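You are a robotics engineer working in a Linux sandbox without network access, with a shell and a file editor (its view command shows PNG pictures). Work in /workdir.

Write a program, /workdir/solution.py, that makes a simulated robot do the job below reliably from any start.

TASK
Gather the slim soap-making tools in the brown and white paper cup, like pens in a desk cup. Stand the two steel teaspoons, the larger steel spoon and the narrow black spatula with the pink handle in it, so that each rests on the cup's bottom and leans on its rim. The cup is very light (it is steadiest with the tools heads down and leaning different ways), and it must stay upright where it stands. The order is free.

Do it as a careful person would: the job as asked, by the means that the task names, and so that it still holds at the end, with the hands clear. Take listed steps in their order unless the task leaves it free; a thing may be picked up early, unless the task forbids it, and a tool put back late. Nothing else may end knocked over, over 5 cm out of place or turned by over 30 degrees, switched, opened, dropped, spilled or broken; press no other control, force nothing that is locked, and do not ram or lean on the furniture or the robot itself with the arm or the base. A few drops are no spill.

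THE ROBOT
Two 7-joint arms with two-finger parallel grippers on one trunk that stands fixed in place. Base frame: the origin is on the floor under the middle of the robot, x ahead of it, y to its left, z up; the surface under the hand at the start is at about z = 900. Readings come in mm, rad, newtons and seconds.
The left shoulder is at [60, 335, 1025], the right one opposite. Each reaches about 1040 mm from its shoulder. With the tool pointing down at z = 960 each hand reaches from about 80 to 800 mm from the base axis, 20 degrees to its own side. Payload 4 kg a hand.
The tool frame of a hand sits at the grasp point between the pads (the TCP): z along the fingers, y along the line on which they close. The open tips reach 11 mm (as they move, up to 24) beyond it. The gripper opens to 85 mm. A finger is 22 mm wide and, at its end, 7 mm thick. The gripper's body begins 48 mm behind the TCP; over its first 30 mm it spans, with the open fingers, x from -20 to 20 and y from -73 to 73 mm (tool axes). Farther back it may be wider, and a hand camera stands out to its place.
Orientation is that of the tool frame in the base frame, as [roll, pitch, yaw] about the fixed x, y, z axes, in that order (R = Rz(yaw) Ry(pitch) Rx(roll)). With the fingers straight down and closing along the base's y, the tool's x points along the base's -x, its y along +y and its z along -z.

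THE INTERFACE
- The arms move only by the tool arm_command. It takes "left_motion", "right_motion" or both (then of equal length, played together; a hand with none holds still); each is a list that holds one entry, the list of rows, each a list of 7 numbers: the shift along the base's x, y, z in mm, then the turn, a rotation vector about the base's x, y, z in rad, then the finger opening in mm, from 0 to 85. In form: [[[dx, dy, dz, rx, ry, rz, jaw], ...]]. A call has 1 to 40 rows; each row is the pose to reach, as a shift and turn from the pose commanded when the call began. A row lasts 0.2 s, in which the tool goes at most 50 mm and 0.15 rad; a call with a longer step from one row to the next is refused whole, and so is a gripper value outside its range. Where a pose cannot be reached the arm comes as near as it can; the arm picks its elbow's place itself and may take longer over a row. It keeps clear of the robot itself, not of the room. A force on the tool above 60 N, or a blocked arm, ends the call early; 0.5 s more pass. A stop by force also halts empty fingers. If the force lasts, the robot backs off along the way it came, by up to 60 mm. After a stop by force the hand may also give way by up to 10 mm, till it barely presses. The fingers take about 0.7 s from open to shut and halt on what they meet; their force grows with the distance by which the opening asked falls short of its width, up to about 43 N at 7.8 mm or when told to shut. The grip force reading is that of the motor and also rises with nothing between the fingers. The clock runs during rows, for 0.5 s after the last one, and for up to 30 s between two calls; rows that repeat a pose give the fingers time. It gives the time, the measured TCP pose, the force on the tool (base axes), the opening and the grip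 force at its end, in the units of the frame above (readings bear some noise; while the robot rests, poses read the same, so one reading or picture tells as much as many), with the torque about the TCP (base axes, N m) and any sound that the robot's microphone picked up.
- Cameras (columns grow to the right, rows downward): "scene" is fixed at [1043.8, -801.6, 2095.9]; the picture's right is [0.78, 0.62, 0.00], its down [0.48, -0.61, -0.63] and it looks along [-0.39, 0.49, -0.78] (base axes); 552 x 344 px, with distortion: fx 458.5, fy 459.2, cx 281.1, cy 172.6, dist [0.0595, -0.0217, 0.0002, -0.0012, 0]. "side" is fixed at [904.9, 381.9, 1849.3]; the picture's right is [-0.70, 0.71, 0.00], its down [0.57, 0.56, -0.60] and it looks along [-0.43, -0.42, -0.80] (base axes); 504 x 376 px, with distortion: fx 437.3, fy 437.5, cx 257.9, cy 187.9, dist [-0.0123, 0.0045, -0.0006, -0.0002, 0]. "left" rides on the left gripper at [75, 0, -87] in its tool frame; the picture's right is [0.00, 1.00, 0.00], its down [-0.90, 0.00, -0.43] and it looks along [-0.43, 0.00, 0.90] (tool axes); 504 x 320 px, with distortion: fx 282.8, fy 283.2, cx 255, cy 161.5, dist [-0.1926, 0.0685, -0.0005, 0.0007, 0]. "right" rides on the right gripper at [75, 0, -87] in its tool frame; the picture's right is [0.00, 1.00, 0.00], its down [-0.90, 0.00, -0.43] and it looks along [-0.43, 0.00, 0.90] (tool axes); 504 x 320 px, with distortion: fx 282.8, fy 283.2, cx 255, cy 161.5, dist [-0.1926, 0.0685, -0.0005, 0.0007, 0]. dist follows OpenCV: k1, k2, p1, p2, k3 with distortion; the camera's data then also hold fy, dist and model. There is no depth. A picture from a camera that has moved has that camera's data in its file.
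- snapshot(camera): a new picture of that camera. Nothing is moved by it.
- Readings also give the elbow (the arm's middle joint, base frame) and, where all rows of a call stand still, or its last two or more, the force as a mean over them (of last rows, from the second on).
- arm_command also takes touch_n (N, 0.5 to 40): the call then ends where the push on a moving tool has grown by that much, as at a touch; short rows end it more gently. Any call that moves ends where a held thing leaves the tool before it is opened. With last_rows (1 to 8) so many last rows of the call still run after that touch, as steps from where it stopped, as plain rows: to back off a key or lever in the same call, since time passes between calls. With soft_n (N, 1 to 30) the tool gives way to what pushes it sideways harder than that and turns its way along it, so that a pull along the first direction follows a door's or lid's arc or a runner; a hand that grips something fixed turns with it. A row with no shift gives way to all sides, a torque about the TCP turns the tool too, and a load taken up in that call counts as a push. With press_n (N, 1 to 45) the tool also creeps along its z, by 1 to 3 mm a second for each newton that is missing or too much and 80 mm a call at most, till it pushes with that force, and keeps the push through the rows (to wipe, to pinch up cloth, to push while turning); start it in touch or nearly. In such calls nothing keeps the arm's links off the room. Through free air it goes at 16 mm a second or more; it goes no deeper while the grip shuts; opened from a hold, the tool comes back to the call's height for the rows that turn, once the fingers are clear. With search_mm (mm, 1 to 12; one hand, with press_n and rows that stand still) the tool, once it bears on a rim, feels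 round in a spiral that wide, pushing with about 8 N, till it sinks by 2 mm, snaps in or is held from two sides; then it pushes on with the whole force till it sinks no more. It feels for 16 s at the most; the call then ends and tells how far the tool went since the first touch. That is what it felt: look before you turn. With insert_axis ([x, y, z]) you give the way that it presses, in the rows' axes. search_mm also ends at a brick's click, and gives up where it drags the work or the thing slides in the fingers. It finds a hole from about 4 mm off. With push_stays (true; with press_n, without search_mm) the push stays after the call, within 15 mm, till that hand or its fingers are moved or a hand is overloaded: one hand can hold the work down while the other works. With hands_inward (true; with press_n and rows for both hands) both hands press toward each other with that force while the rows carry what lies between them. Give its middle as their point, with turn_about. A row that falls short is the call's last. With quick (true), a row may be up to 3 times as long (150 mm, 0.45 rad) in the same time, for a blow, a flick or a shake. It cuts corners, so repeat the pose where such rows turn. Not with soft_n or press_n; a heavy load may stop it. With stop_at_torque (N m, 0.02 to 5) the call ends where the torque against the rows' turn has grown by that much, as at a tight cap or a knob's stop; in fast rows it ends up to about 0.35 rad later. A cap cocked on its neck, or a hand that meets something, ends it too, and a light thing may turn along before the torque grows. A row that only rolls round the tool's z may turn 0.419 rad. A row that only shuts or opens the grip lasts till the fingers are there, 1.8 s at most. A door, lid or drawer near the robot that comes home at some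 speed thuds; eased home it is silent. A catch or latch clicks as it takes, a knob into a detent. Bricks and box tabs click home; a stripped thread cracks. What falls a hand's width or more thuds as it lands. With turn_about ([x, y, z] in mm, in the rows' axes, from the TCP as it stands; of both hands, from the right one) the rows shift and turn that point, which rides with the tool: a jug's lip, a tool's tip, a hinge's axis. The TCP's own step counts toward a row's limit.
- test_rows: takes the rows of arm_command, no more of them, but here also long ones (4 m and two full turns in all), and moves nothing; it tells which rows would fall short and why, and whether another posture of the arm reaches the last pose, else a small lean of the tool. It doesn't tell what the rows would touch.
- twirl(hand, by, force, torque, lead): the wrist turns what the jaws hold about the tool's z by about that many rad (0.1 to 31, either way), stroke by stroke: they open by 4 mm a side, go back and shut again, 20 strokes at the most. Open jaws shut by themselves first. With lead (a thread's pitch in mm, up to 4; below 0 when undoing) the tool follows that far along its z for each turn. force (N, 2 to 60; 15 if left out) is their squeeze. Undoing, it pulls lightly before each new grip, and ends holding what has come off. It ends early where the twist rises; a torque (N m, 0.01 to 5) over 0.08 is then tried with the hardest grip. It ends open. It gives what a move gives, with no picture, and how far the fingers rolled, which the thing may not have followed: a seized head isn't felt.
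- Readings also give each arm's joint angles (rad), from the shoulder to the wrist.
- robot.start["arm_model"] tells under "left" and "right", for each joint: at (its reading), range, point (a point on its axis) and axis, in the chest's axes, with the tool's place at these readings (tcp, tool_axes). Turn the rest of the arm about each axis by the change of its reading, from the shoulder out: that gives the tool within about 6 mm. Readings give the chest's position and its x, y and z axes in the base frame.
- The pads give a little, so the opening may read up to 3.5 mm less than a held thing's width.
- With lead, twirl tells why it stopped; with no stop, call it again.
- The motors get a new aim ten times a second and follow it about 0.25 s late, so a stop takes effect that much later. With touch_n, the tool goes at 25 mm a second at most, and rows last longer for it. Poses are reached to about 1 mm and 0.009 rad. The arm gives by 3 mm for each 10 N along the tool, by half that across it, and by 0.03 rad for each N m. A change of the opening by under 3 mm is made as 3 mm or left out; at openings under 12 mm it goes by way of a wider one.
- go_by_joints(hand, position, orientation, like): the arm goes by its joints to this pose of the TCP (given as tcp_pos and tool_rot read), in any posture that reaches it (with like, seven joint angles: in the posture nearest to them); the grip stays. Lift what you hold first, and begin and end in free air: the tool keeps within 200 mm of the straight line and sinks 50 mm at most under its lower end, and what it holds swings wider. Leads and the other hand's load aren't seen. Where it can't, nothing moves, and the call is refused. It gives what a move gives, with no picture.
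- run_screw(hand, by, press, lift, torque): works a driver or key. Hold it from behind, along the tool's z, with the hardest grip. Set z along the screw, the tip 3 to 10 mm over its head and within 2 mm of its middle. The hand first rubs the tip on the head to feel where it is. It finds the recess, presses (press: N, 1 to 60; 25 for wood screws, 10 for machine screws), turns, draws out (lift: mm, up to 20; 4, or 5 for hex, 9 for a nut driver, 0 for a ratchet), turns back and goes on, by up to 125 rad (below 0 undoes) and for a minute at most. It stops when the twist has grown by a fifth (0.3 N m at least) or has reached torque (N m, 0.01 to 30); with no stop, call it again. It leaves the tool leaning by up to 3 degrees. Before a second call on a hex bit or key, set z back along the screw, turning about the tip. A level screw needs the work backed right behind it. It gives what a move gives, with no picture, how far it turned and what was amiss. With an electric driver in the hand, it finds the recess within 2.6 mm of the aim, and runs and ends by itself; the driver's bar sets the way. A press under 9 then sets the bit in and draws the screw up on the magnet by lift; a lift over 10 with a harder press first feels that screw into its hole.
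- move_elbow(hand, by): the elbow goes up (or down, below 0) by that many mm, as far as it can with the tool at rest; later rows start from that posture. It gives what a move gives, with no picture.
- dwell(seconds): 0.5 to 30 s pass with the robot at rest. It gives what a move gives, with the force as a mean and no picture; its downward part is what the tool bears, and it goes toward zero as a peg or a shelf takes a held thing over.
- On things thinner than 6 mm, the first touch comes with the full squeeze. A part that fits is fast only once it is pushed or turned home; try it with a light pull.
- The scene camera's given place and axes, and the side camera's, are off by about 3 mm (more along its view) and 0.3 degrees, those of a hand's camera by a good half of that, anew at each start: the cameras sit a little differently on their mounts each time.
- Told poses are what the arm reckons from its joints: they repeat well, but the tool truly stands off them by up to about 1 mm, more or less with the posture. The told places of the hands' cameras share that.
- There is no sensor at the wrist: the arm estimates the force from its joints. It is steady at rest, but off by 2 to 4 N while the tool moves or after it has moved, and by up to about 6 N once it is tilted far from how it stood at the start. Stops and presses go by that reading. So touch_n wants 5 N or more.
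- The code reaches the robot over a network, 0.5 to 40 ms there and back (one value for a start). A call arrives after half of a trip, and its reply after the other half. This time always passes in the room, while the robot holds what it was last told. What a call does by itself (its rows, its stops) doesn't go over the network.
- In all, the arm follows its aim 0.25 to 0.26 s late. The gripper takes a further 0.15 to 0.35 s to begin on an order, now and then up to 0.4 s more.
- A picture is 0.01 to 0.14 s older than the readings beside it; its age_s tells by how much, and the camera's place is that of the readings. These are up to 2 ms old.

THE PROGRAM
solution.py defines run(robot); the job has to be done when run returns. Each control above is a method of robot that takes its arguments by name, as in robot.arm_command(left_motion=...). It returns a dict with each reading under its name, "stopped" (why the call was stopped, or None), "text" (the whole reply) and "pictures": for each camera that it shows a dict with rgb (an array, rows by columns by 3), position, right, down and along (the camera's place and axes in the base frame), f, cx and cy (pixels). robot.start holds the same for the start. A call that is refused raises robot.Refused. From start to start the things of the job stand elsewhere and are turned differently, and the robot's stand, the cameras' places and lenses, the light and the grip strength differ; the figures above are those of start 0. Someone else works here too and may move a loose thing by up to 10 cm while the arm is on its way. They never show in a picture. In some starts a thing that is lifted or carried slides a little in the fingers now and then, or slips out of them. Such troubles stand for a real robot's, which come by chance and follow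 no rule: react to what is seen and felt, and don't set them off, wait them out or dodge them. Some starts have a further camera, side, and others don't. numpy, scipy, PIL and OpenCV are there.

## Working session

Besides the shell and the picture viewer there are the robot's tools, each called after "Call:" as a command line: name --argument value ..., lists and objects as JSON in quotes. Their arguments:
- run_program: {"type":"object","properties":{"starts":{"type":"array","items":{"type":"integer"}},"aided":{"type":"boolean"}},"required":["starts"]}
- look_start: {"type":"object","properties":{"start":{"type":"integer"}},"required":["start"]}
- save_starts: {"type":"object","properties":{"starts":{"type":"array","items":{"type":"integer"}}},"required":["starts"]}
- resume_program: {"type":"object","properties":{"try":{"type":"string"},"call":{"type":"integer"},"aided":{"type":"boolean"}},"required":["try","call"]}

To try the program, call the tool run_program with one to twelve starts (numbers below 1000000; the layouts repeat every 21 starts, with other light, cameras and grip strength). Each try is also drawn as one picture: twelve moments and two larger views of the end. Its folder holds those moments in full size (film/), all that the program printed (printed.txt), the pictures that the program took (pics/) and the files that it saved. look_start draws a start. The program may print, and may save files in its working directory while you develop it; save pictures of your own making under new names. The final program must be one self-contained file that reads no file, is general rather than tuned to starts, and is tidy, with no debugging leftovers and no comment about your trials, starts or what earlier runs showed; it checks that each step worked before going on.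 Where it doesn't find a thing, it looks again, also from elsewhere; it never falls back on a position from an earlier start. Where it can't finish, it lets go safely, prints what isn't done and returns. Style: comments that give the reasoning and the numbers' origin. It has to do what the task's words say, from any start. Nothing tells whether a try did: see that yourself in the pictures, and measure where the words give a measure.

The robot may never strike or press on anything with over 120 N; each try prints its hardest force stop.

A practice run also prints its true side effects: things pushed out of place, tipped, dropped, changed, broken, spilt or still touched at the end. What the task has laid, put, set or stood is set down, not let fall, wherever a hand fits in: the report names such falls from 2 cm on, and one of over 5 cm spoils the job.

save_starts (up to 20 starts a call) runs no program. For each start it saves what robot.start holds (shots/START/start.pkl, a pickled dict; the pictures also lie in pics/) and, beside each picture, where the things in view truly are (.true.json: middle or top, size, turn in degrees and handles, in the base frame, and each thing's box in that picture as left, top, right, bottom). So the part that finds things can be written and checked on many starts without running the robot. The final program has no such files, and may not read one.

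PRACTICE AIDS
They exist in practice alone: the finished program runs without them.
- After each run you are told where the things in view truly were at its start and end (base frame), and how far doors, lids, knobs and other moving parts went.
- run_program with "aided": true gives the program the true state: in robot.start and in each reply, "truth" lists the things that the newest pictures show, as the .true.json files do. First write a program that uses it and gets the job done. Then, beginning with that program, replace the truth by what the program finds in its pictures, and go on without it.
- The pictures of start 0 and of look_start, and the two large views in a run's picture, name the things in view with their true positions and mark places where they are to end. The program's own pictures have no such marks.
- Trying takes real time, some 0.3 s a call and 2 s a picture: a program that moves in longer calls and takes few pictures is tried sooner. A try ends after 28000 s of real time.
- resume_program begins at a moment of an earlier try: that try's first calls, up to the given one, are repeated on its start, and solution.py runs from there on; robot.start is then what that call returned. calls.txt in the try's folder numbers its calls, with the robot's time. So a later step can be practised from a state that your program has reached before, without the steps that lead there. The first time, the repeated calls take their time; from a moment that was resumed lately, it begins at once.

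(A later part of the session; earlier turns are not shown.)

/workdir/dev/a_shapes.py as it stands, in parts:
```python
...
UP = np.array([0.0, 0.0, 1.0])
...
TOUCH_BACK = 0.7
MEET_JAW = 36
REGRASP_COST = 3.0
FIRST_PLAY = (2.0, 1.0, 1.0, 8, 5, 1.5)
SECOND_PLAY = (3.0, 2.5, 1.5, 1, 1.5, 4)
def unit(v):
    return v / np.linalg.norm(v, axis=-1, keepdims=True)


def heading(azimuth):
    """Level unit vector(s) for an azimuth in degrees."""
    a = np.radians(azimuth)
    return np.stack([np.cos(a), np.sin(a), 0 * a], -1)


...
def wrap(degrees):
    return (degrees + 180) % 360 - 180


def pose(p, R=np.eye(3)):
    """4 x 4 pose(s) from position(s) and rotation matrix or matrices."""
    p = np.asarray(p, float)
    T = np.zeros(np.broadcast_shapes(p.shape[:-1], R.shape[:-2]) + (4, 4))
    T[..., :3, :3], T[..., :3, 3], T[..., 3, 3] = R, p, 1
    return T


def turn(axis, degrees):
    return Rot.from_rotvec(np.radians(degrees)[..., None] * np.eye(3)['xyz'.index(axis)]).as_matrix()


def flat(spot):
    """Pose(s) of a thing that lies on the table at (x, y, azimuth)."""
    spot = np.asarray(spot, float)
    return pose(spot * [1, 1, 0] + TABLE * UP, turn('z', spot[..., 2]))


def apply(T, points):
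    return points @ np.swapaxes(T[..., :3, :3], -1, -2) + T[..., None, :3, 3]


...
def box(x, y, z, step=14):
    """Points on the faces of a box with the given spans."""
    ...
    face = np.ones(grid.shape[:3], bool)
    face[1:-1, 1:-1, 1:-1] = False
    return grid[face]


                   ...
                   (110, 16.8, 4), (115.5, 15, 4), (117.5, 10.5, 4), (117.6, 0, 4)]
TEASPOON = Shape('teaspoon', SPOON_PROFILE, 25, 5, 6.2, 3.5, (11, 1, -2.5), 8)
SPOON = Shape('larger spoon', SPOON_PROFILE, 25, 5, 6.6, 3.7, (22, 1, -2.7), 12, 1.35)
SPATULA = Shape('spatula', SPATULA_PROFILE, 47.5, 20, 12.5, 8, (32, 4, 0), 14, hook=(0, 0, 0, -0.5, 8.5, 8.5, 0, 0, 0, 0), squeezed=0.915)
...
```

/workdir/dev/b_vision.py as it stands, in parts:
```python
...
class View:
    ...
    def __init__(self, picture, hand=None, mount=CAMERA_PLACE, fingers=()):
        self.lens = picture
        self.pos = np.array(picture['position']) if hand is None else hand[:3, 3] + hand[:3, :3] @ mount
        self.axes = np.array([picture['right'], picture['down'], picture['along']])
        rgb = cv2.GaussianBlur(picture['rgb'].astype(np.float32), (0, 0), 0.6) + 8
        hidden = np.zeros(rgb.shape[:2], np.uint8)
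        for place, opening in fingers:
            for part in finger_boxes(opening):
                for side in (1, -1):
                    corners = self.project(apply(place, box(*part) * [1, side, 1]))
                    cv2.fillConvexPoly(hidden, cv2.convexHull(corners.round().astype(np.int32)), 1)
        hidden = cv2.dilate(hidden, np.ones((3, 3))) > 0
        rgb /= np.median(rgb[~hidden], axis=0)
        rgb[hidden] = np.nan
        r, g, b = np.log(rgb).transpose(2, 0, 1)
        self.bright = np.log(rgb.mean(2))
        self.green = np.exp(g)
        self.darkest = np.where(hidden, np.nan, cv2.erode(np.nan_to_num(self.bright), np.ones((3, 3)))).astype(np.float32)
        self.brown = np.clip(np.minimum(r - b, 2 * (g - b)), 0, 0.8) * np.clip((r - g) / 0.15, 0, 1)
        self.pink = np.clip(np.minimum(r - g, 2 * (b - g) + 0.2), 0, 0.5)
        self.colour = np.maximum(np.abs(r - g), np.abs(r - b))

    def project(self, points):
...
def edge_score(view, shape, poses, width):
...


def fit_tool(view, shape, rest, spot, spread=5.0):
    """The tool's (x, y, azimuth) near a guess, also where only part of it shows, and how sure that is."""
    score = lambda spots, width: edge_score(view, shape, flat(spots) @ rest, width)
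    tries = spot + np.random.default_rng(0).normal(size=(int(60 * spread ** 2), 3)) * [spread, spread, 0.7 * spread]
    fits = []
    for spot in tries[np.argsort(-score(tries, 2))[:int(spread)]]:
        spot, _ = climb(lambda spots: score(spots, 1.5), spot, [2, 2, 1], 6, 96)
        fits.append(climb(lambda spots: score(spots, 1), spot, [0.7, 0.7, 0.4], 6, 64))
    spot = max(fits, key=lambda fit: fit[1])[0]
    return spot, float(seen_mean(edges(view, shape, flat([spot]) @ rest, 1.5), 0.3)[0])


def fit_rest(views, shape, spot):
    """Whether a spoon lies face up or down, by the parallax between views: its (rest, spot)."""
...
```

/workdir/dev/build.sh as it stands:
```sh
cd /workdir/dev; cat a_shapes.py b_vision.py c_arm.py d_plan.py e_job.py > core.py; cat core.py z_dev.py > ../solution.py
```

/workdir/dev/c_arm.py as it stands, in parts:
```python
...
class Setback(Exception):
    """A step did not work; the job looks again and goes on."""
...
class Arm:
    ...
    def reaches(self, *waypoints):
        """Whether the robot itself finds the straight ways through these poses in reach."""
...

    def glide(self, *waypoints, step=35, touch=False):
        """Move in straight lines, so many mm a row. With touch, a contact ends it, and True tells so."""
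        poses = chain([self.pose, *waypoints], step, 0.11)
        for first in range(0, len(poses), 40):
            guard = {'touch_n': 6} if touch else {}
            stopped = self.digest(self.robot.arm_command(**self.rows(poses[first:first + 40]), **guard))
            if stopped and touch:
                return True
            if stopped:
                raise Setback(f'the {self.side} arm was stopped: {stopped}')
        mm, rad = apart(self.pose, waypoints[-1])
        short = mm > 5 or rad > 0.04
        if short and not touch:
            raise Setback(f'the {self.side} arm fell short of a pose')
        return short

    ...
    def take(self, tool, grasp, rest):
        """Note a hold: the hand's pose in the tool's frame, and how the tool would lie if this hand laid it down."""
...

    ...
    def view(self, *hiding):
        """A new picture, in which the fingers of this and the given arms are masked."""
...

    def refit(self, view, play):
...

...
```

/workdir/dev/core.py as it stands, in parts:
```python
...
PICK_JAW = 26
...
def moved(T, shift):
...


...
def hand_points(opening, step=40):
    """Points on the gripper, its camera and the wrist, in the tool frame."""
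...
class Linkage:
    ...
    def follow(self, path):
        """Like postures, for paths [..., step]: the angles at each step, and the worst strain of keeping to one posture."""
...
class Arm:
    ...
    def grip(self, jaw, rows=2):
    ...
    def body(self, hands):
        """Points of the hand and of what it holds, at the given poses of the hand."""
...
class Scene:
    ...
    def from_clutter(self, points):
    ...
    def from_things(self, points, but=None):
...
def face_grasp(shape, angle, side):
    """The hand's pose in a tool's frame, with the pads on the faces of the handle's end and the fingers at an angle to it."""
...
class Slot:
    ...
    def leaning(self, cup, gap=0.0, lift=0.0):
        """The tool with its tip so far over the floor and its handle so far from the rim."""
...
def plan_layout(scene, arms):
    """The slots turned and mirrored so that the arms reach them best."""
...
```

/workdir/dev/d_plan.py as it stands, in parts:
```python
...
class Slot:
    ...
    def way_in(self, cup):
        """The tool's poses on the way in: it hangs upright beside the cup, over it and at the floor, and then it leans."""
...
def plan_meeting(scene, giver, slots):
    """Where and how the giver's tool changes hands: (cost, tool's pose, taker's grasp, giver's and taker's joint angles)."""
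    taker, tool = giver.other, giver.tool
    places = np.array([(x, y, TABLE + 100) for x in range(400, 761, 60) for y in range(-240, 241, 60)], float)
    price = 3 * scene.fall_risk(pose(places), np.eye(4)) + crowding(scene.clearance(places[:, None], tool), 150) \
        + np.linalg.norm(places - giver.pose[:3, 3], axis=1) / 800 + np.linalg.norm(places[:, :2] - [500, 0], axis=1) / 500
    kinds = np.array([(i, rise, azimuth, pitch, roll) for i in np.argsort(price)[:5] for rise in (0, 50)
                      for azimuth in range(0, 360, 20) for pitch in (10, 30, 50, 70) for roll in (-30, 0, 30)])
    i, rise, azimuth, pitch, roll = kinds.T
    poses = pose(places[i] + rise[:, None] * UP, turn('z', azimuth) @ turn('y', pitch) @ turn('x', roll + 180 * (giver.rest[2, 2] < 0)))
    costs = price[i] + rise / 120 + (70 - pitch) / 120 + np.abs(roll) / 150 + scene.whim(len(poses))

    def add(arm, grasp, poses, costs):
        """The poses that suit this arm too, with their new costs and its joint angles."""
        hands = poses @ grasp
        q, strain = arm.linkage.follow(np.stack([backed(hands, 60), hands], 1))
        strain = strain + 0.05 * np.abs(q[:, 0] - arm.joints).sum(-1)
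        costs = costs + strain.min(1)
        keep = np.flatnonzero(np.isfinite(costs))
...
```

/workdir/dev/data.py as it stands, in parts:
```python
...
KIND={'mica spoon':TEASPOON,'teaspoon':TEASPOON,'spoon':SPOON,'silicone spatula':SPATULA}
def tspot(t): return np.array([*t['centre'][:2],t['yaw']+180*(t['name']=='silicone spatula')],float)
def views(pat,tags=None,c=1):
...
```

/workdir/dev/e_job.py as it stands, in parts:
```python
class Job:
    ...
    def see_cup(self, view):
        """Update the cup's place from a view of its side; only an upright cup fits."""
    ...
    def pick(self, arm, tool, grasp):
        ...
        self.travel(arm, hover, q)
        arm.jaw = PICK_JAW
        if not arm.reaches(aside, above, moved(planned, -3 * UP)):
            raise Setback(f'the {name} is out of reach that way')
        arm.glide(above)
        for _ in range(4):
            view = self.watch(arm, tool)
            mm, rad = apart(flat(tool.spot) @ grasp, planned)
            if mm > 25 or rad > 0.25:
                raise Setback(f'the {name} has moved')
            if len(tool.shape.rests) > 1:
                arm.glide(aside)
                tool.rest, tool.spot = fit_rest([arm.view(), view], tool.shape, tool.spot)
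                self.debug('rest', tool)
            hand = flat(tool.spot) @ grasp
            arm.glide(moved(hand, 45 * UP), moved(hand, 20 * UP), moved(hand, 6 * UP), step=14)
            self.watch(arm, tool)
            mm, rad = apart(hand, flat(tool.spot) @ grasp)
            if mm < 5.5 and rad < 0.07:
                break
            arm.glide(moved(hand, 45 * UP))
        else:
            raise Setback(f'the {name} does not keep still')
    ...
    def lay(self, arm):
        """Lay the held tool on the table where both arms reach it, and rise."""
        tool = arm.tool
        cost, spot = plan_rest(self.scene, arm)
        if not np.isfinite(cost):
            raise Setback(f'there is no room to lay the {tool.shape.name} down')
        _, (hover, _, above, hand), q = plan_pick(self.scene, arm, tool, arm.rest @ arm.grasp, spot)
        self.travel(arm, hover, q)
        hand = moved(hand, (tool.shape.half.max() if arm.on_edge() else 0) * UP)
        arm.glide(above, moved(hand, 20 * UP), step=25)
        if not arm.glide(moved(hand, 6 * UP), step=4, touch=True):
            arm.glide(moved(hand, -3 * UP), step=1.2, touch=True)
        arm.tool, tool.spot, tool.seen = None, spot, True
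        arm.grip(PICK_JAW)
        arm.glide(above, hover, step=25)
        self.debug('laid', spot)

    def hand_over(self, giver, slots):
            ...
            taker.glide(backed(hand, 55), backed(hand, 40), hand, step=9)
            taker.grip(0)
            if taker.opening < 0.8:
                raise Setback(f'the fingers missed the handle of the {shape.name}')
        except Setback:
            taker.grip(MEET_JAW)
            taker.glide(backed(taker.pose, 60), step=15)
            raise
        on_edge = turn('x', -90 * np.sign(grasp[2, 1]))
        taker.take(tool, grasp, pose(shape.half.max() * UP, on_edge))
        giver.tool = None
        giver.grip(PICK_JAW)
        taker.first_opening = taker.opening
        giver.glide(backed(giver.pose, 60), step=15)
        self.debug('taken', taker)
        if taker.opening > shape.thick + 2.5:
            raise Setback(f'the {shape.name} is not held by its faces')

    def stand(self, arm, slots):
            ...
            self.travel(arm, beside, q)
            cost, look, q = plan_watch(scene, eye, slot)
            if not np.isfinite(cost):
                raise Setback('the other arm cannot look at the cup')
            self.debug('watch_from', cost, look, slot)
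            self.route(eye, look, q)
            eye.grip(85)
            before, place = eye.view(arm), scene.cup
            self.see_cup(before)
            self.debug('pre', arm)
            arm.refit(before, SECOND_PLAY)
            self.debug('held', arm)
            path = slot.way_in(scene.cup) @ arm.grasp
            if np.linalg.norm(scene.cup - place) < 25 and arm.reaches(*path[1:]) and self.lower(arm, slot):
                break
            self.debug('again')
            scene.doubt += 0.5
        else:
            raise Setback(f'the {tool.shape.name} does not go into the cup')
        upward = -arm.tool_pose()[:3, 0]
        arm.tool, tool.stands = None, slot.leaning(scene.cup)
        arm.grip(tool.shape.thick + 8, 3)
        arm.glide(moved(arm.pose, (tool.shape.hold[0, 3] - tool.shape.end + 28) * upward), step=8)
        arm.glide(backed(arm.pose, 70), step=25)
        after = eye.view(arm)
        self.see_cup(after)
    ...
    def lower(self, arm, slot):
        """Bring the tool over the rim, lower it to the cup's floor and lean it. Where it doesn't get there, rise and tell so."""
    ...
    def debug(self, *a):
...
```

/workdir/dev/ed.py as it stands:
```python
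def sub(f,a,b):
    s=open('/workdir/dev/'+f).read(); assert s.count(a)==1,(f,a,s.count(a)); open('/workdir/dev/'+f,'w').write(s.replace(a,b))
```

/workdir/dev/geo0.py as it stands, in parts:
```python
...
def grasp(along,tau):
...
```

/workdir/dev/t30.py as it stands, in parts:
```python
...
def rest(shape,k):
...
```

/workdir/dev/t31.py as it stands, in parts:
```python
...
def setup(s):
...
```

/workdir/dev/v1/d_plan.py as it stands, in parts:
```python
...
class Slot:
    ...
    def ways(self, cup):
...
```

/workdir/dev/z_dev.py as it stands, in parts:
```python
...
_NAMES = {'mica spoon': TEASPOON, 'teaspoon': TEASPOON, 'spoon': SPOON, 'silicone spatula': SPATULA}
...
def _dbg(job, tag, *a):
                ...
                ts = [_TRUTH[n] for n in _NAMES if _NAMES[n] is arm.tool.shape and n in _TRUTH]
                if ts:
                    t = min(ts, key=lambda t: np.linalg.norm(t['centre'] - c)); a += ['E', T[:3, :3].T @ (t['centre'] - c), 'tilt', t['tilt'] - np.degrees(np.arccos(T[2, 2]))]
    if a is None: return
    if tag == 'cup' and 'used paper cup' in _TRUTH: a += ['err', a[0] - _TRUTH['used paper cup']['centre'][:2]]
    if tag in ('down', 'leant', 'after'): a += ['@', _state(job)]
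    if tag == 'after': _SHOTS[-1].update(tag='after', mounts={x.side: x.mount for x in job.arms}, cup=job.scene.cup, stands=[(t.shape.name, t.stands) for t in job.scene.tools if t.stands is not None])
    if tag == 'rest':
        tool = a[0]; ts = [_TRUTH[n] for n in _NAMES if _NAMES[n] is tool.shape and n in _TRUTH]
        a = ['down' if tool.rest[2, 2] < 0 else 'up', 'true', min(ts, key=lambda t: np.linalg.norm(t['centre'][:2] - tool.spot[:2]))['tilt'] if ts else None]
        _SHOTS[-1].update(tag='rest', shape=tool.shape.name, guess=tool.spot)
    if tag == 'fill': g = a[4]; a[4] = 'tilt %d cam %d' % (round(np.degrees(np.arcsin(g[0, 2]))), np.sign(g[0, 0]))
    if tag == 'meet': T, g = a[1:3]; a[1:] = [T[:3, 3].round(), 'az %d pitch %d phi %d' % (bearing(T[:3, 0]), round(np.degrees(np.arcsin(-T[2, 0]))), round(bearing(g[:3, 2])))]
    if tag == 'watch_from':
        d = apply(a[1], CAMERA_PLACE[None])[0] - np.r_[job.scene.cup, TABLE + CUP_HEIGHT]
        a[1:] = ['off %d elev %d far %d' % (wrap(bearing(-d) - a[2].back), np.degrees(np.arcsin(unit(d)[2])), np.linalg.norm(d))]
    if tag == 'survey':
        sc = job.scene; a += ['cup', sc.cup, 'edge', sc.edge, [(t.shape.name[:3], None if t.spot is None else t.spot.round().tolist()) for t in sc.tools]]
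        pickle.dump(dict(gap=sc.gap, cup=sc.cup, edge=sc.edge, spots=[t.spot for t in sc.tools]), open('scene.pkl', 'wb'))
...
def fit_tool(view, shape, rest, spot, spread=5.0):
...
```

View /workdir/dev/m.png

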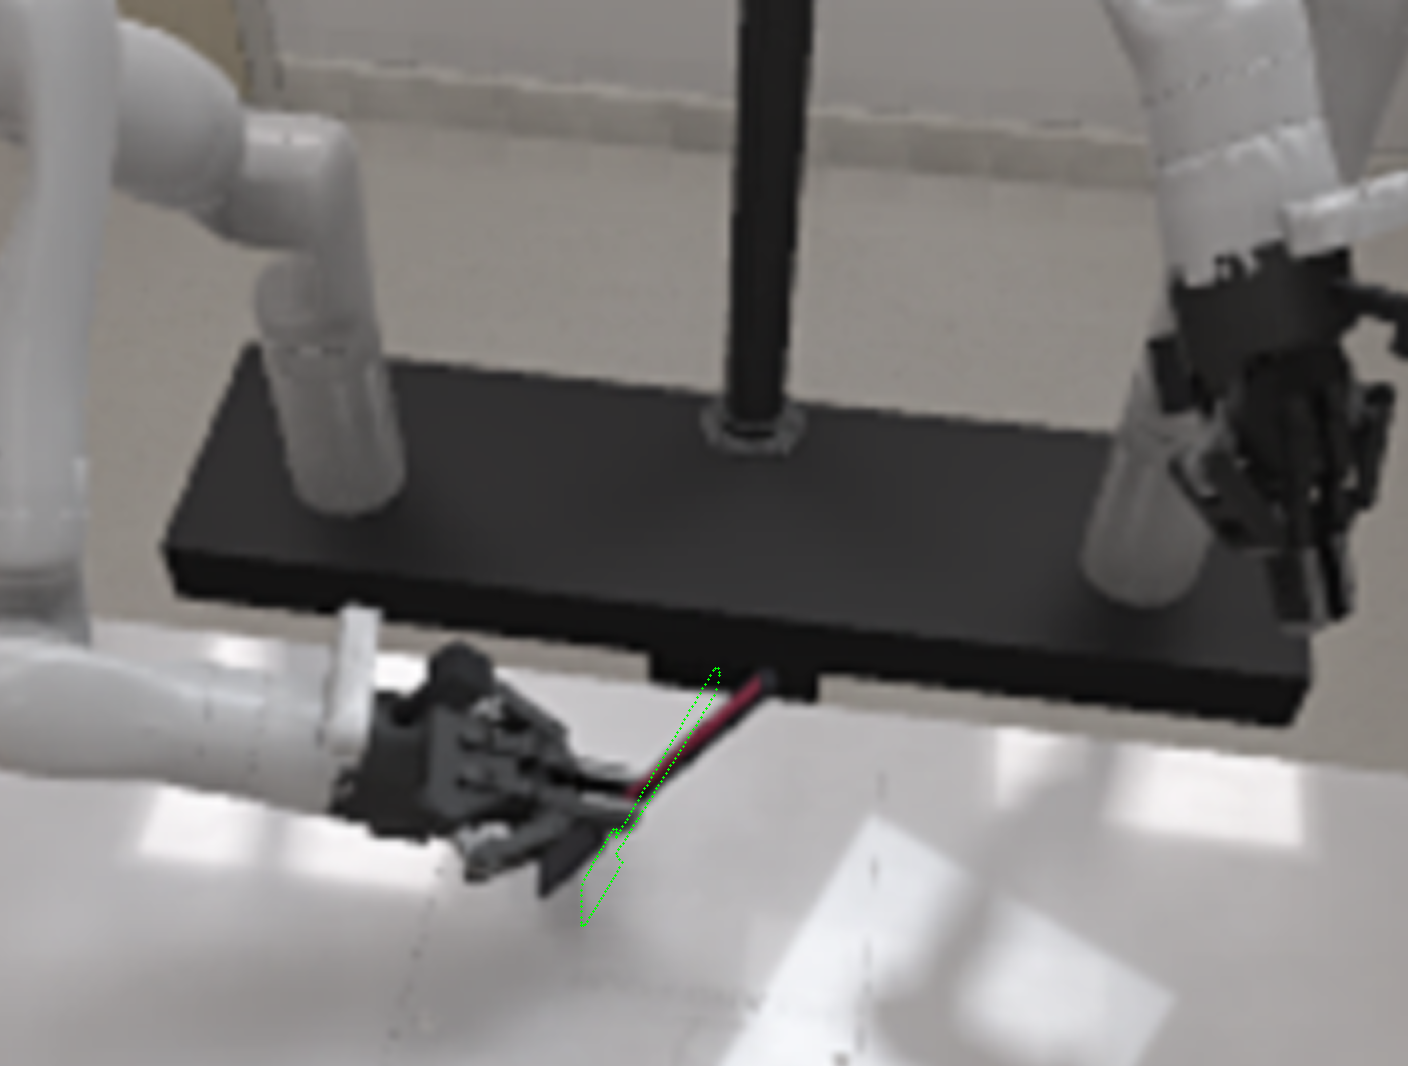

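```bash
cd /workdir/dev; python - <<'E'
from ed import sub
sub('a_shapes.py',"MEET_JAW = 36","MEET_JAW = 66")
sub('a_shapes.py',"FIRST_PLAY = (2.0, 1.0, 1.0, 8, 5, 1.5)","FIRST_PLAY = (2.5, 1.0, 0.7, 6, 1.5, 1.5)")
sub('a_shapes.py',"3.5, (11, 1, -2.5), 8)","3.5, (11, 1.8, -0.3), 8)")
sub('b_vision.py',"""                    corners = self.project(apply(place, box(*part) * [1, side, 1]))
                    cv2.fillConvexPoly(hidden, cv2.convexHull(corners.round().astype(np.int32)), 1)
""","""                    points = apply(place, box(*part) * [1, side, 1])
                    points = points[unit(points - self.pos) @ self.axes[2] > 0.3]
                    if len(points):
                        cv2.fillConvexPoly(hidden, cv2.convexHull(self.project(points).round().astype(np.int32)), 1)
""")
sub('b_vision.py',"""    score = lambda spots, width: edge_score(view, shape, flat(spots) @ rest, width)
    tries = spot + np.random""","""    guess, along = spot, heading(spot[2])
    score = lambda spots, width: edge_score(view, shape, flat(spots) @ rest, width) - 0.001 * ((spots - guess) @ along) ** 2
    tries = spot + np.random""")
# meeting height from the tool's tip
sub('d_plan.py',"""    poses = pose(places[i] + rise[:, None] * UP, turn('z', azimuth) @ turn('y', pitch) @ turn('x', roll + 180 * (giver.rest[2, 2] < 0)))
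""","""    lift = rise + (tool.shape.tip * np.sin(np.radians(pitch)) - 60).clip(0)
    poses = pose(places[i] + lift[:, None] * UP, turn('z', azimuth) @ turn('y', pitch) @ turn('x', roll + 180 * (giver.rest[2, 2] < 0)))
""")
sub('e_job.py',"""            if len(tool.shape.rests) > 1:
                arm.glide(aside)
                tool.rest, tool.spot = fit_rest([arm.view(), view], tool.shape, tool.spot)
                self.debug('rest', tool)
""","""            arm.glide(aside)
            tool.rest, tool.spot = fit_rest([arm.view(), view], tool.shape, tool.spot)
            self.debug('rest', tool)
""")
sub('e_job.py',"""            if mm > 25 or rad > 0.25:
                raise""","""            if mm > 25 or rad > 0.25:
                tool.seen = False
                raise""")
sub('e_job.py',"""        on_edge = turn('x', -90 * np.sign(grasp[2, 1]))
        taker.take(tool, grasp, pose(shape.half.max() * UP, on_edge))
""","""        aslant = turn('x', -65 * np.sign(grasp[2, 1]))
        taker.take(tool, grasp, pose((shape.half.max() - 4) * UP, aslant))
""")
sub('e_job.py',"""            self.see_cup(before)
            self.debug('pre', arm)
            arm.refit(before, SECOND_PLAY)
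            self.debug('held', arm)
            path = slot.way_in(scene.cup) @ arm.grasp
            if np.linalg.norm(scene.cup - place) < 25 and arm.reaches(*path[1:]) and self.lower(arm, slot):
                break
""","""            self.see_cup(before)
            path = slot.way_in(scene.cup) @ arm.grasp
            try:
                if np.linalg.norm(scene.cup - place) < 25 and arm.reaches(*path[1:]) and self.lower(arm, slot):
                    break
            except Slip as why:
                print(why)
                self.debug('setback', why)
                break
""")
sub('c_arm.py',"""        if short and not touch:
            raise Setback(f'the {self.side} arm fell short of a pose')""","""        if short and not touch:
            raise Setback(f'the {self.side} arm fell short of a pose by {mm:.0f} mm and {rad:.2f} rad')""")
sub('z_dev.py',"""ts = [_TRUTH[n] for n in _NAMES if _NAMES[n] is tool.shape and n in _TRUTH]
        a = ['down' if tool.rest[2, 2] < 0 else 'up', 'true', min(ts, key=lambda t: np.linalg.norm(t['centre'][:2] - tool.spot[:2]))['tilt'] if ts else None]""",
"""ts = [_TRUTH[n] for n in _NAMES if _NAMES[n] is tool.shape and n in _TRUTH]
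        t = min(ts, key=lambda t: np.linalg.norm(t['centre'][:2] - tool.spot[:2])) if ts else None
        a = ['down' if tool.rest[2, 2] < 0 else 'up'] + (['true', t['tilt'], 'err', turn('z', -tool.spot[2])[:2, :2] @ (tool.spot[:2] - t['centre'][:2])] if t else [])""")
E
sh build.sh; cat > t34.py <<'E'
from data import *
import sys
SH={'teaspoon':TEASPOON,'larger spoon':SPOON,'spatula':SPATULA}
rng=np.random.default_rng(1); E={}
for r,i,s,sh,v in views(sys.argv[1],['watch']):
    if 'shape' not in sh: continue
    shape=SH[sh['shape']]; ts=[t for t in sh['truth'] or [] if KIND.get(t['name']) is shape and t['tilt']<5]
    if not ts: continue
    t=tspot(min(ts,key=lambda t:np.linalg.norm(t['centre'][:2]-sh['guess'][:2])))
    if np.linalg.norm((t-sh['guess'])[:2])>40: continue
    d=rng.normal(size=3)*[2,2,1]; sp,q=fit_tool(v,shape,np.eye(4),t+d); R=turn('z',-t[2])[:2,:2]
    E.setdefault(shape.name,[]).append([*(R@d[:2]),*(R@(sp-t)[:2]),wrap(sp[2]-t[2]),q])
for k,e in E.items(): e=np.array(e); print(k,len(e),'mean',e.mean(0),'sd',e.std(0),'max',np.abs(e).max(0),'minq',e[:,-1].min())
E
python t34.py '021*'
```

```text
teaspoon 18 mean [ 0.36 -1.13 -0.01 -0.14  0.12  0.64] sd [1.83 1.09 0.49 0.58 0.52 0.05] max [5.4  3.8  0.93 0.89 1.05 0.77] minq 0.584179174120181
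larger spoon 10 mean [ 0.08  0.78  0.09 -0.13  0.58  0.61] sd [2.14 1.62 0.52 0.48 0.2  0.04] max [4.27 3.06 0.94 0.73 0.93 0.65] minq 0.5293596441095526
spatula 123 mean [ 0.1   0.09  0.57 -0.09 -0.12  0.64] sd [1.75 1.89 1.91 0.54 0.37 0.1 ] max [5.46 6.17 4.57 1.01 0.92 0.86] minq 0.4313091528220255
```

```bash
cd /workdir/dev; python - <<'E'
from ed import sub
sub('e_job.py',"""        arm.tool, tool.spot, tool.seen = None, spot, True
        arm.grip(PICK_JAW)
""","""        arm.tool, tool.spot, tool.seen = None, spot, False
        arm.glide(moved(arm.pose, 3 * UP))
        arm.grip(PICK_JAW)
""")
E
sh build.sh; cat > t35.py <<'E'
from t31 import *
for s in (1,2,9,14):
    job,m=setup(s); sc=job.scene; lay=plan_layout(sc,job.arms)
    for t,sl in zip(sc.tools[:2],lay): t.stands=sl[0].leaning(sc.cup); t.seen=False
    slot=lay[2][0]; ways=slot.way_in(sc.cup); pts=hand_points(15)
    for ang in (45,55,65,75,85):
      for side in (1,-1):
        g=face_grasp(SPOON,ang,side); body=apply(ways@g,pts)
        st=job.arms[0].linkage.follow((ways@g)[None])[1].min()
        if np.isfinite(st): print(s,ang,side,'strain %.1f'%st,'clutter',sc.from_clutter(body),'things',sc.from_things(body[:,pts[:,2]<-30]).round(), 'low',(body[...,2].min(1)-900).round())
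E
python t35.py; python - <<'E'
import cv2,numpy as np
ims=[cv2.imread(f'/workdir/shots/{s}/pics/000_scene.png') for s in (1,2,9,14)]
ims=[cv2.resize(i,(690,430)) for i in ims]
cv2.imwrite('/workdir/dev/m.png',np.vstack([np.hstack(ims[:2]),np.hstack(ims[2:])]))
E
```

```text
1 45 1 strain 0.0 clutter [126.7  106.7   11.61 -10.  ] things [230. 192.  74.  65.] low [307. 287. 157. 147.]
1 55 1 strain 0.1 clutter [127.02 107.02   9.99 -14.57] things [217. 185.  69.  61.] low [307. 287. 157. 147.]
1 65 1 strain 0.1 clutter [127.81 107.81   0.74 -20.  ] things [199. 178.  61.  55.] low [308. 288. 158. 148.]
1 75 1 strain 0.2 clutter [129.05  92.7    5.   -24.83] things [181. 161.  57.  48.] low [293. 273. 143. 139.]
1 85 1 strain 0.4 clutter [125.36  75.6    5.   -26.93] things [164. 144.  46.  42.] low [276. 256. 126. 122.]
2 45 1 strain 0.0 clutter [130.86 106.7   36.06   5.  ] things [230. 192.  74.  65.] low [307. 287. 157. 147.]
2 55 1 strain 0.0 clutter [127.28 107.02  42.72   5.  ] things [217. 185.  69.  61.] low [307. 287. 157. 147.]
2 65 1 strain 0.0 clutter [127.81 107.81  43.01   5.  ] things [199. 178.  61.  55.] low [308. 288. 158. 148.]
2 75 1 strain 0.0 clutter [129.05 109.05  43.01   5.  ] things [181. 161.  57.  48.] low [293. 273. 143. 139.]
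2 85 1 strain 0.0 clutter [130.71 105.36  44.72   5.  ] things [164. 144.  46.  42.] low [276. 256. 126. 122.]
9 45 1 strain 0.0 clutter [132.  106.7  46.1  10. ] things [230. 192.  74.  65.] low [307. 287. 157. 147.]
9 55 1 strain 0.0 clutter [128.16 107.02  50.25  15.57] things [217. 185.  69.  61.] low [307. 287. 157. 147.]
9 65 1 strain 0.0 clutter [128.16 107.81  50.25  15.81] things [199. 178.  61.  55.] low [308. 288. 158. 148.]
9 75 1 strain 0.0 clutter [129.05 109.05  50.99  15.81] things [181. 161.  57.  48.] low [293. 273. 143. 139.]
9 85 1 strain 0.0 clutter [130.71 105.36  55.    15.81] things [164. 144.  46.  42.] low [276. 256. 126. 122.]
14 45 1 strain 0.0 clutter [126.7  106.7   29.15  -5.  ] things [230. 192.  74.  65.] low [307. 287. 157. 147.]
14 55 1 strain 0.0 clutter [127.02 107.02  31.62  -5.  ] things [217. 185.  69.  61.] low [307. 287. 157. 147.]
14 65 1 strain 0.0 clutter [127.81 107.81  35.    -5.  ] things [199. 178.  61.  55.] low [308. 288. 158. 148.]
14 75 1 strain 0.0 clutter [129.05  95.52  36.4   -5.  ] things [181. 161.  57.  48.] low [293. 273. 143. 139.]
14 85 1 strain 0.0 clutter [125.36  95.    35.36  -5.  ] things [164. 144.  46.  42.] low [276. 256. 126. 122.]
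```

View /workdir/dev/m.png

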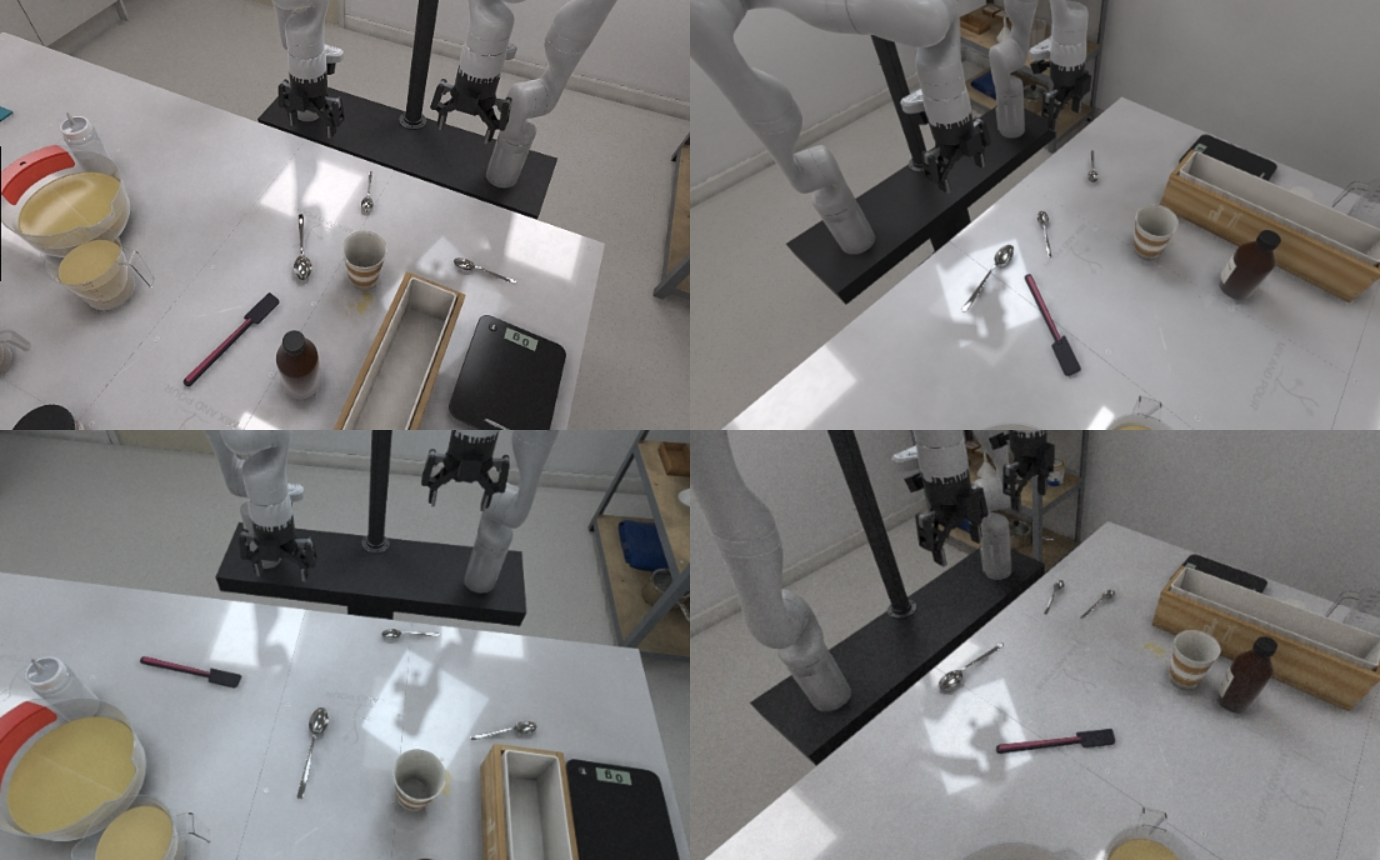

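Call:
run_program --starts '[12,16,11,3]' --aided true

```text
start 12: the program ran to its end; ended at 616 s after 359 calls; force stops 0; side effects: none; picture: runs/022_start12/film.png
truly, at the start (base frame, mm): mica spoon middle [484.0, 132.0, 907.0], turned 4.0 degrees; used cup top [747.0, 111.0, 905.0], turned -49.0 degrees; teaspoon middle [502.0, -8.0, 907.0], turned -62.0 degrees; spoon middle [502.0, -327.0, 909.0], turned 139.0 degrees; silicone spatula middle [657.0, -177.0, 904.0], turned -7.0 degrees; used paper cup middle [747.0, 111.0, 956.0], turned -49.0 degrees
truly, at the end (base frame, mm): mica spoon middle [760.0, 89.0, 972.0], turned 147.0 degrees; used cup top [747.0, 111.0, 905.0], turned -49.0 degrees; teaspoon middle [773.0, 100.0, 973.0], turned -176.0 degrees; spoon middle [740.0, 147.0, 996.0], turned -89.0 degrees; silicone spatula middle [713.0, 99.0, 1018.0], turned -157.0 degrees; used paper cup middle [747.0, 111.0, 956.0], turned -49.0 degrees; nozzle cap middle [654.0, -582.0, 1061.0], turned -70.0 degrees; titanium dioxide bottle middle [654.0, -582.0, 975.0], turned -70.0 degrees
truly, parts that move: digital scale tare button slides from 0 (shut) to 2 (open) mm: -0 at the start, -0 to -0 on the way, -0 at the end; timer dial turns from 0 (shut) to 355 (open) degrees: 0 at the start, 0 to 0 on the way, 0 at the end
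the teaspoon slipped out of the fingers
the teaspoon slipped out of the fingers
the teaspoon is no longer where it was
the teaspoon slipped out of the fingers
the teaspoon has turned on edge in the fingers

start 16: the program ran to its end; ended at 559 s after 309 calls; force stops 0; side effects: none; picture: runs/022_start16/film.png
truly, at the start (base frame, mm): mica spoon middle [578.0, 242.0, 907.0], turned 149.0 degrees; used cup top [867.0, 15.0, 905.0], turned 107.0 degrees; teaspoon middle [427.0, 202.0, 907.0], turned -32.0 degrees; spoon middle [649.0, -260.0, 909.0], turned -7.0 degrees; silicone spatula middle [723.0, -115.0, 904.0], turned -1.0 degrees; used paper cup middle [867.0, 15.0, 956.0], turned 107.0 degrees; digital scale tare button middle [694.0, 430.0, 919.0], slid to -0.0 (shut 0.0, open 2.0)
truly, at the end (base frame, mm): mica spoon middle [895.0, -2.0, 974.0], turned 161.0 degrees; used cup top [873.0, 18.0, 905.0], turned 108.0 degrees; teaspoon middle [876.0, -8.0, 972.0], turned 123.0 degrees; spoon middle [888.0, 50.0, 996.0], turned -143.0 degrees; silicone spatula middle [838.0, 27.0, 1018.0], turned 176.0 degrees; used paper cup middle [873.0, 18.0, 956.0], turned 108.0 degrees; nozzle cap middle [704.0, -582.0, 1061.0], turned -70.0 degrees; titanium dioxide bottle middle [704.0, -582.0, 975.0], turned -70.0 degrees; digital scale tare button middle [694.0, 430.0, 919.0], slid to -0.0 (shut 0.0, open 2.0)
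truly, parts that move: digital scale tare button slides from 0 (shut) to 2 (open) mm: -0 at the start, -0 to -0 on the way, -0 at the end; timer dial turns from 0 (shut) to 355 (open) degrees: 0 at the start, 0 to 0 on the way, 0 at the end
the teaspoon slipped out of the fingers
the teaspoon slipped out of the fingers
the teaspoon slipped out of the fingers

start 11: the program ran to its end; ended at 439 s after 227 calls; force stops 0; side effects: none; picture: runs/022_start11/film.png
truly, at the start (base frame, mm): mica spoon middle [566.0, 249.0, 907.0], turned -144.0 degrees; used cup top [607.0, 8.0, 905.0], turned -63.0 degrees; teaspoon middle [431.0, 17.0, 907.0], turned 176.0 degrees; spoon middle [530.0, -379.0, 909.0], turned -165.0 degrees; silicone spatula middle [719.0, -184.0, 904.0], turned -64.0 degrees; used paper cup middle [607.0, 8.0, 956.0], turned -63.0 degrees
truly, at the end (base frame, mm): mica spoon middle [618.0, -21.0, 973.0], turned 138.0 degrees; teaspoon middle [595.0, -16.0, 972.0], turned 81.0 degrees; spoon middle [635.0, 33.0, 996.0], turned -152.0 degrees; silicone spatula middle [581.0, 30.0, 1018.0], turned 143.0 degrees; used paper cup middle [609.0, 7.0, 956.0], turned -63.0 degrees; nozzle cap middle [704.0, -632.0, 1061.0], turned -70.0 degrees; titanium dioxide bottle middle [704.0, -632.0, 975.0], turned -70.0 degrees; digital scale tare button middle [694.0, 380.0, 919.0], slid to -0.0 (shut 0.0, open 2.0)
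truly, parts that move: digital scale tare button slides from 0 (shut) to 2 (open) mm: -0 at the start, -0 to -0 on the way, -0 at the end; timer dial turns from 0 (shut) to 355 (open) degrees: 0 at the start, 0 to 0 on the way, 0 at the end

start 3: the program ran to its end; ended at 578 s after 342 calls; force stops 0; side effects: none; picture: runs/022_start3/film.png
truly, at the start (base frame, mm): mica spoon middle [669.0, -6.0, 907.0], turned -7.0 degrees; used cup top [886.0, 0.0, 905.0], turned -123.0 degrees; teaspoon middle [629.0, 86.0, 907.0], turned -16.0 degrees; spoon middle [606.0, -186.0, 909.0], turned -173.0 degrees; silicone spatula middle [610.0, -323.0, 904.0], turned 149.0 degrees; used paper cup middle [886.0, 0.0, 956.0], turned -123.0 degrees
truly, at the end (base frame, mm): mica spoon middle [879.0, -23.0, 972.0], turned 99.0 degrees; used cup top [887.0, 0.0, 905.0], turned -123.0 degrees; teaspoon middle [903.0, -24.0, 974.0], turned 153.0 degrees; spoon middle [907.0, 31.0, 996.0], turned -131.0 degrees; silicone spatula middle [857.0, 19.0, 1018.0], turned 154.0 degrees; used paper cup middle [887.0, 0.0, 956.0], turned -123.0 degrees; nozzle cap middle [754.0, -582.0, 1061.0], turned -70.0 degrees
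truly, parts that move: digital scale tare button slides from 0 (shut) to 2 (open) mm: -0 at the start, -0 to -0 on the way, -0 at the end; timer dial turns from 0 (shut) to 355 (open) degrees: 0 at the start, 0 to 0 on the way, 0 at the end
the teaspoon slipped out of the fingers
the larger spoon slipped out of the fingers
the larger spoon slipped out of the fingers
the larger spoon slipped out of the fingers
```

```bash
cd /workdir/dev; cat > lg.sh <<'E'
# brief log: lg.sh RUN [extra pattern to drop]
grep -v "  watch \[\|the force on the tool changed\|found \| cup \[.*err\|watch_from\| touch \| route \|layout\|${2:-zzzz}" /workdir/runs/$1/log.txt | sed 's/ open / /; s/  */ /g; s/ foot[-0-9]*//g; s/tilt -1 cam -1 False//' | cut -c1-${W:-150}
E
sh lg.sh 022_start12 'leant\| meet '; sh lg.sh 022_start16 'leant\| meet '
```

```text
 46.3 survey cup [747. 111.9] edge 325.0 [('tea', [503.0, -8.0, 297.0]), ('tea', [483.0, 133.0, 5.0]), ('lar', [502.0, -326.0, 139.0]), ('spa', [658.0
 46.3 fill teaspoon 0.14 3.26 left  #13
 71.6 rest up true 0 err [-0.8 0.2] #16
 80.9 shut left 6.0 E [ 0.5 -0.2 -0.2] tilt -0.29 #20
 84.9 STOP go_by_joints stopped (left hand): the held thing left the tool; the commanded pose is now the measured one
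 86.4 setback the teaspoon slipped out of the fingers #20
 96.5 fill teaspoon 0.12 3.26 left  #21
 108.7 rest up true 5 err [-0.3 0.5] #24
 117.2 shut left 6.0 E [-0.7 -0.6 -0.1] tilt 3.88 #27
 118.7 STOP arm_command stopped in row 5 (left hand): the held thing left the tool; the commanded pose is now the measured one
 120.2 setback the teaspoon slipped out of the fingers #27
 134.0 fill teaspoon 0.18 3.26 left  #30
 146.8 setback the teaspoon is no longer where it was #32
 159.6 fill teaspoon 0.3 3.3 left  #33
 173.1 rest up true 0 err [-1. -1.] #36
 183.6 shut left 6.0 E [ 1.2 -0.3 0.2] tilt 1.96 #41
 189.4 STOP go_by_joints stopped (left hand): the held thing left the tool; the commanded pose is now the measured one
 190.9 setback the teaspoon slipped out of the fingers #41
 201.7 fill teaspoon 0.18 3.4 left  #42
 212.9 rest up true 18 err [ 0.1 -1.5] #45
 222.7 shut left 6.5 E [ 2.6 0.5 -0.1] tilt 16.88 #49
 238.5 held left 6.5 E [ 1.5 0.8 -0.4] tilt 2.01 E [-0.6 1. -0.4] tilt 1.54 #50
 245.2 taken right 3.1 E [-0.8 1. 1.8] tilt -0.56 #51
 266.9 over right 3.1 E [-0.3 1. 2.4] tilt -1.04 E [-0.4 0.8 1. ] tilt 0.03 #53
 274.2 down 0.32 right 2.9 E [0.4 5.4 1.8] tilt -0.8 @ cup [747.0, 111.0] tilt 0 | teas r18 az-43 z72 t89 #54
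 279.8 after 0.3 @ cup [747.0, 111.0] tilt 0 | teas r29 az-25 z68 t80 #56
 279.8 fill teaspoon 0.33 0.18 left  #56
 296.5 rest up true 0 err [0.1 0. ] #59
 304.7 shut left 6.0 E [-0.4 -0.8 0.3] tilt 2.67 #62
 320.6 setback the teaspoon has turned on edge in the fingers #62
 343.4 laid [480. 0. 60.] #62
 351.9 fill teaspoon 0.22 0.2 left  #63
 362.4 rest up true 3 err [-0.1 0.3] #66
 371.8 shut left 6.0 E [-0.8 -0.5 0.6] tilt 0.67 #70
 387.6 held left 6.0 E [-0.6 -0.2 0.3] tilt 0.01 E [-1. -0.9 0.5] tilt 0.17 #71
 394.3 taken right 3.1 E [-0.9 -0.4 2.5] tilt -0.71 #72
 418.4 over right 3.1 E [-0.2 -3.8 2.5] tilt -1.35 E [-1.6 0. 1.5] tilt -0.66 #74
 425.9 down -0.38 right 3.1 E [-2.3 0.1 1.8] tilt -0.14 @ cup [747.0, 111.0] tilt 0 | mica r11 az-100 z74 t90 | teas r29 az-25 z68 t80 #75
 431.8 after 0.3 @ cup [747.0, 111.0] tilt 0 | mica r26 az-59 z67 t76 | teas r28 az-23 z68 t80 #77
 431.8 fill larger spoon 0.12 1.88 right  #77
 444.9 rest up true 0 err [-0.4 0.3] #80
 453.7 shut right 6.8 E [-2.1 -0.7 0.5] tilt 0.62 #83
 468.6 held right 6.8 E [-2.8 -1.2 0.3] tilt -0.1 E [-2.8 -1.7 0.3] tilt 0.1 #84
 475.6 taken left 3.1 E [-2.5 -1.2 -3.6] tilt 2.07 #85
 506.1 over left 3.1 E [-3.5 -4.1 -3.9] tilt 2.12 E [ 0.8 -0.1 -2.5] tilt 1.6 #87
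 513.8 down 0.01 left 3.1 E [ 1.5 0.5 -2.6] tilt 1.9 @ cup [747.0, 111.0] tilt 0 | mica r26 az-59 z67 t76 | teas r28 az-23 z68 t80 | spoo r15 az110 z9
 520.6 after 0.2 @ cup [747.0, 111.0] tilt 0 | mica r26 az-59 z67 t76 | teas r28 az-23 z68 t80 | spoo r37 az101 z91 t77 #90
 520.6 fill spatula 0.1 0.15 right  #90
 539.8 rest up true 0 err [-1. 1.1] #93
 548.4 shut right 12.4 E [ 2.3 -0.2 0.5] tilt -0.38 #96
 568.5 held right 12.4 E [-4.1 -0.1 -2.6] tilt -0.99 E [-4.4 -0.1 -2.7] tilt -1.21 #97
 575.4 taken left 7.2 E [-4.2 -1.2 0.7] tilt -0.17 #98
 591.5 over left 7.2 E [-1. -0.9 0.3] tilt -0.05 E [ 0.6 -0.5 -1.5] tilt 1.01 #100
 598.9 down 0.57 left 7.2 E [ 0.2 -0.3 -2. ] tilt 0.93 @ cup [747.0, 111.0] tilt 0 | mica r26 az-59 z67 t76 | teas r28 az-23 z68 t80 | spoo r37 az101 
 607.0 after 0.3 @ cup [747.0, 111.0] tilt 0 | mica r26 az-59 z67 t76 | teas r28 az-23 z68 t80 | spoo r37 az101 z91 t77 | sili r36 az-161 z113 t93 #10
 616.0 END real 915 cup [747.0, 111.0] tilt 0 | mica r26 az-59 z67 t76 | teas r28 az-23 z68 t80 | spoo r37 az101 z91 t77 | sili r36 az-161 z113 t93
 46.4 survey cup [867. 18.6] edge 370.0 [('tea', [428.0, 203.0, 328.0]), ('tea', [579.0, 244.0, 150.0]), ('lar', [649.0, -257.0, 353.0]), ('spa', [723
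 46.4 fill teaspoon 0.06 1.12 left  #13
 66.0 rest up true 0 err [ 0.5 -0.6] #16
 74.7 shut left 6.0 E [-2. 0.9 -0. ] tilt -0.04 #19
 96.3 held left 6.0 E [-2.6 -0. -0.4] tilt 0.07 E [-2.1 -0.6 -0.3] tilt -0.21 #20
 103.3 taken right 3.2 E [-2.1 -0.3 0.4] tilt 0.58 #21
 109.5 STOP go_by_joints stopped (right hand): the held thing left the tool; the commanded pose is now the measured one
 111.0 setback the teaspoon slipped out of the fingers #21
 131.0 fill teaspoon 0.09 1.13 left  #22
 140.7 rest up true 13 err [0.1 1.2] #25
 149.6 shut left 6.0 E [-0.9 -0.1 0.7] tilt 12.71 #28
 167.4 held left 6.0 E [-0.7 -0.3 -0.3] tilt 1.24 E [-0.6 -0.5 -0.3] tilt 0.83 #29
 174.5 taken right 3.2 E [-0.7 -0.7 0.5] tilt -0.65 #30
 182.4 STOP go_by_joints stopped (right hand): the held thing left the tool; the commanded pose is now the measured one
 183.9 setback the teaspoon slipped out of the fingers #30
 203.5 fill teaspoon 0.08 1.12 left  #31
 213.2 rest up true 0 err [1.5 0.2] #34
 221.7 shut left 6.0 E [-0.9 0.2 0.1] tilt 0.91 #37
 239.4 held left 6.0 E [-1.1 -0.6 -1.1] tilt 0.3 E [-1.6 -0.8 -0.8] tilt 0.41 #38
 246.6 taken right 3.2 E [-1.1 -0.5 0.2] tilt 0.13 #39
 273.7 over right 3.2 E [-0.3 0.6 -0.5] tilt 0.06 E [ 0.6 0.6 -1.5] tilt 0.72 #41
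 281.1 down -0.42 right 3.2 E [ 0.7 0.5 -1.3] tilt 0.26 @ cup [867.0, 15.0] tilt 0 | mica r20 az-57 z71 t90 #42
 286.3 after 0.3 @ cup [867.0, 15.0] tilt 0 | mica r30 az-42 z69 t82 #44
 286.3 fill teaspoon 0.52 0.12 left tilt 1 cam 1 False #44
 304.9 rest up true 0 err [-0.4 0.6] #47
 313.3 shut left 6.0 E [ 0.6 -0.6 -0. ] tilt -0.38 #50
 314.9 STOP arm_command stopped in row 5 (left hand): the held thing left the tool; the commanded pose is now the measured one
 316.4 setback the teaspoon slipped out of the fingers #50
 320.4 fill teaspoon 0.48 0.12 left tilt 1 cam 1 False #51
 326.5 rest up true 18 err [0.2 0.5] #54
 335.1 shut left 6.4 E [ 0.7 -0.5 -0.6] tilt 16.75 #57
 347.7 held left 6.4 E [-0.3 1. -1.5] tilt 1.07 E [-0.5 0.3 -1.3] tilt 1.26 #58
 354.6 taken right 3.2 E [0.3 0.5 0.6] tilt -0.01 #59
 372.1 over right 3.2 E [ 0.1 1.4 -0.2] tilt -0.85 E [-0.3 1.6 -0.9] tilt -0.32 #61
 379.6 down 0.28 right 3.2 E [ 0.2 0.5 -1.2] tilt 0.64 @ cup [867.0, 15.0] tilt 0 | mica r30 az-42 z69 t82 | teas r13 az-122 z72 t91 #62
 385.6 after 0.28 @ cup [867.0, 15.0] tilt 0 | mica r30 az-42 z69 t82 | teas r26 az-83 z67 t77 #64
 385.6 fill larger spoon 0.29 1.69 right tilt 1 cam 1 False #64
 396.7 rest up true 0 err [0.7 1.1] #67
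 405.2 shut right 6.9 E [-1.1 -0.6 -0.3] tilt 0.78 #70
 419.1 held right 6.9 E [-1.5 -0.1 -0.6] tilt 0.19 E [-1.2 -0.1 -0.6] tilt 0.43 #71
 425.9 taken left 3.2 E [-1.1 0.7 -2.6] tilt 1.34 #72
 452.1 over left 2.8 E [ 0.3 -11.5 1. ] tilt -0.89 E [ 1.9 -0.4 0.4] tilt -0.44 #74
 459.5 down -0.11 left 2.8 E [ 1.4 -3.6 0.3] tilt -0.98 @ cup [867.0, 15.0] tilt 0 | mica r30 az-42 z69 t82 | teas r26 az-83 z67 t77 | spoo r15 az101 
 466.4 after 0.27 @ cup [867.0, 15.0] tilt 0 | mica r30 az-42 z69 t82 | teas r26 az-83 z67 t77 | spoo r37 az79 z91 t76 #77
 466.4 fill spatula 0.45 0.49 right tilt -15 cam -1 False #77
 481.3 rest up true 0 err [-0.1 -1.3] #80
 489.7 shut right 12.4 E [ 1.3 0.6 -0. ] tilt -0.44 #83
 506.7 held right 12.4 E [ 2.2 -0.3 0.5] tilt -0.04 E [ 1.7 -0.2 0.2] tilt -0.73 #84
 513.5 taken left 7.1 E [ 1.6 -0.8 -0.2] tilt 0.42 #85
 530.5 over left 7.1 E [ 3.2 -0.6 0. ] tilt 0.04 E [ 4.5 2.2 -2.9] tilt 1.88 #87
 538.3 down 2.64 left 7.1 E [ 4.3 2.8 -2.1] tilt 1.87 @ cup [870.0, 17.0] tilt 0 | mica r30 az-41 z69 t82 | teas r26 az-81 z67 t77 | spoo r36 az63 z90
 546.5 after 0.3 @ cup [873.0, 18.0] tilt 0 | mica r30 az-42 z69 t82 | teas r26 az-83 z67 t77 | spoo r35 az65 z91 t80 | sili r36 az166 z113 t91 #90
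 559.1 END real 825 cup [873.0, 18.0] tilt 0 | mica r30 az-42 z69 t82 | teas r26 az-83 z67 t77 | spoo r35 az65 z91 t80 | sili r36 az166 z113 t91
```

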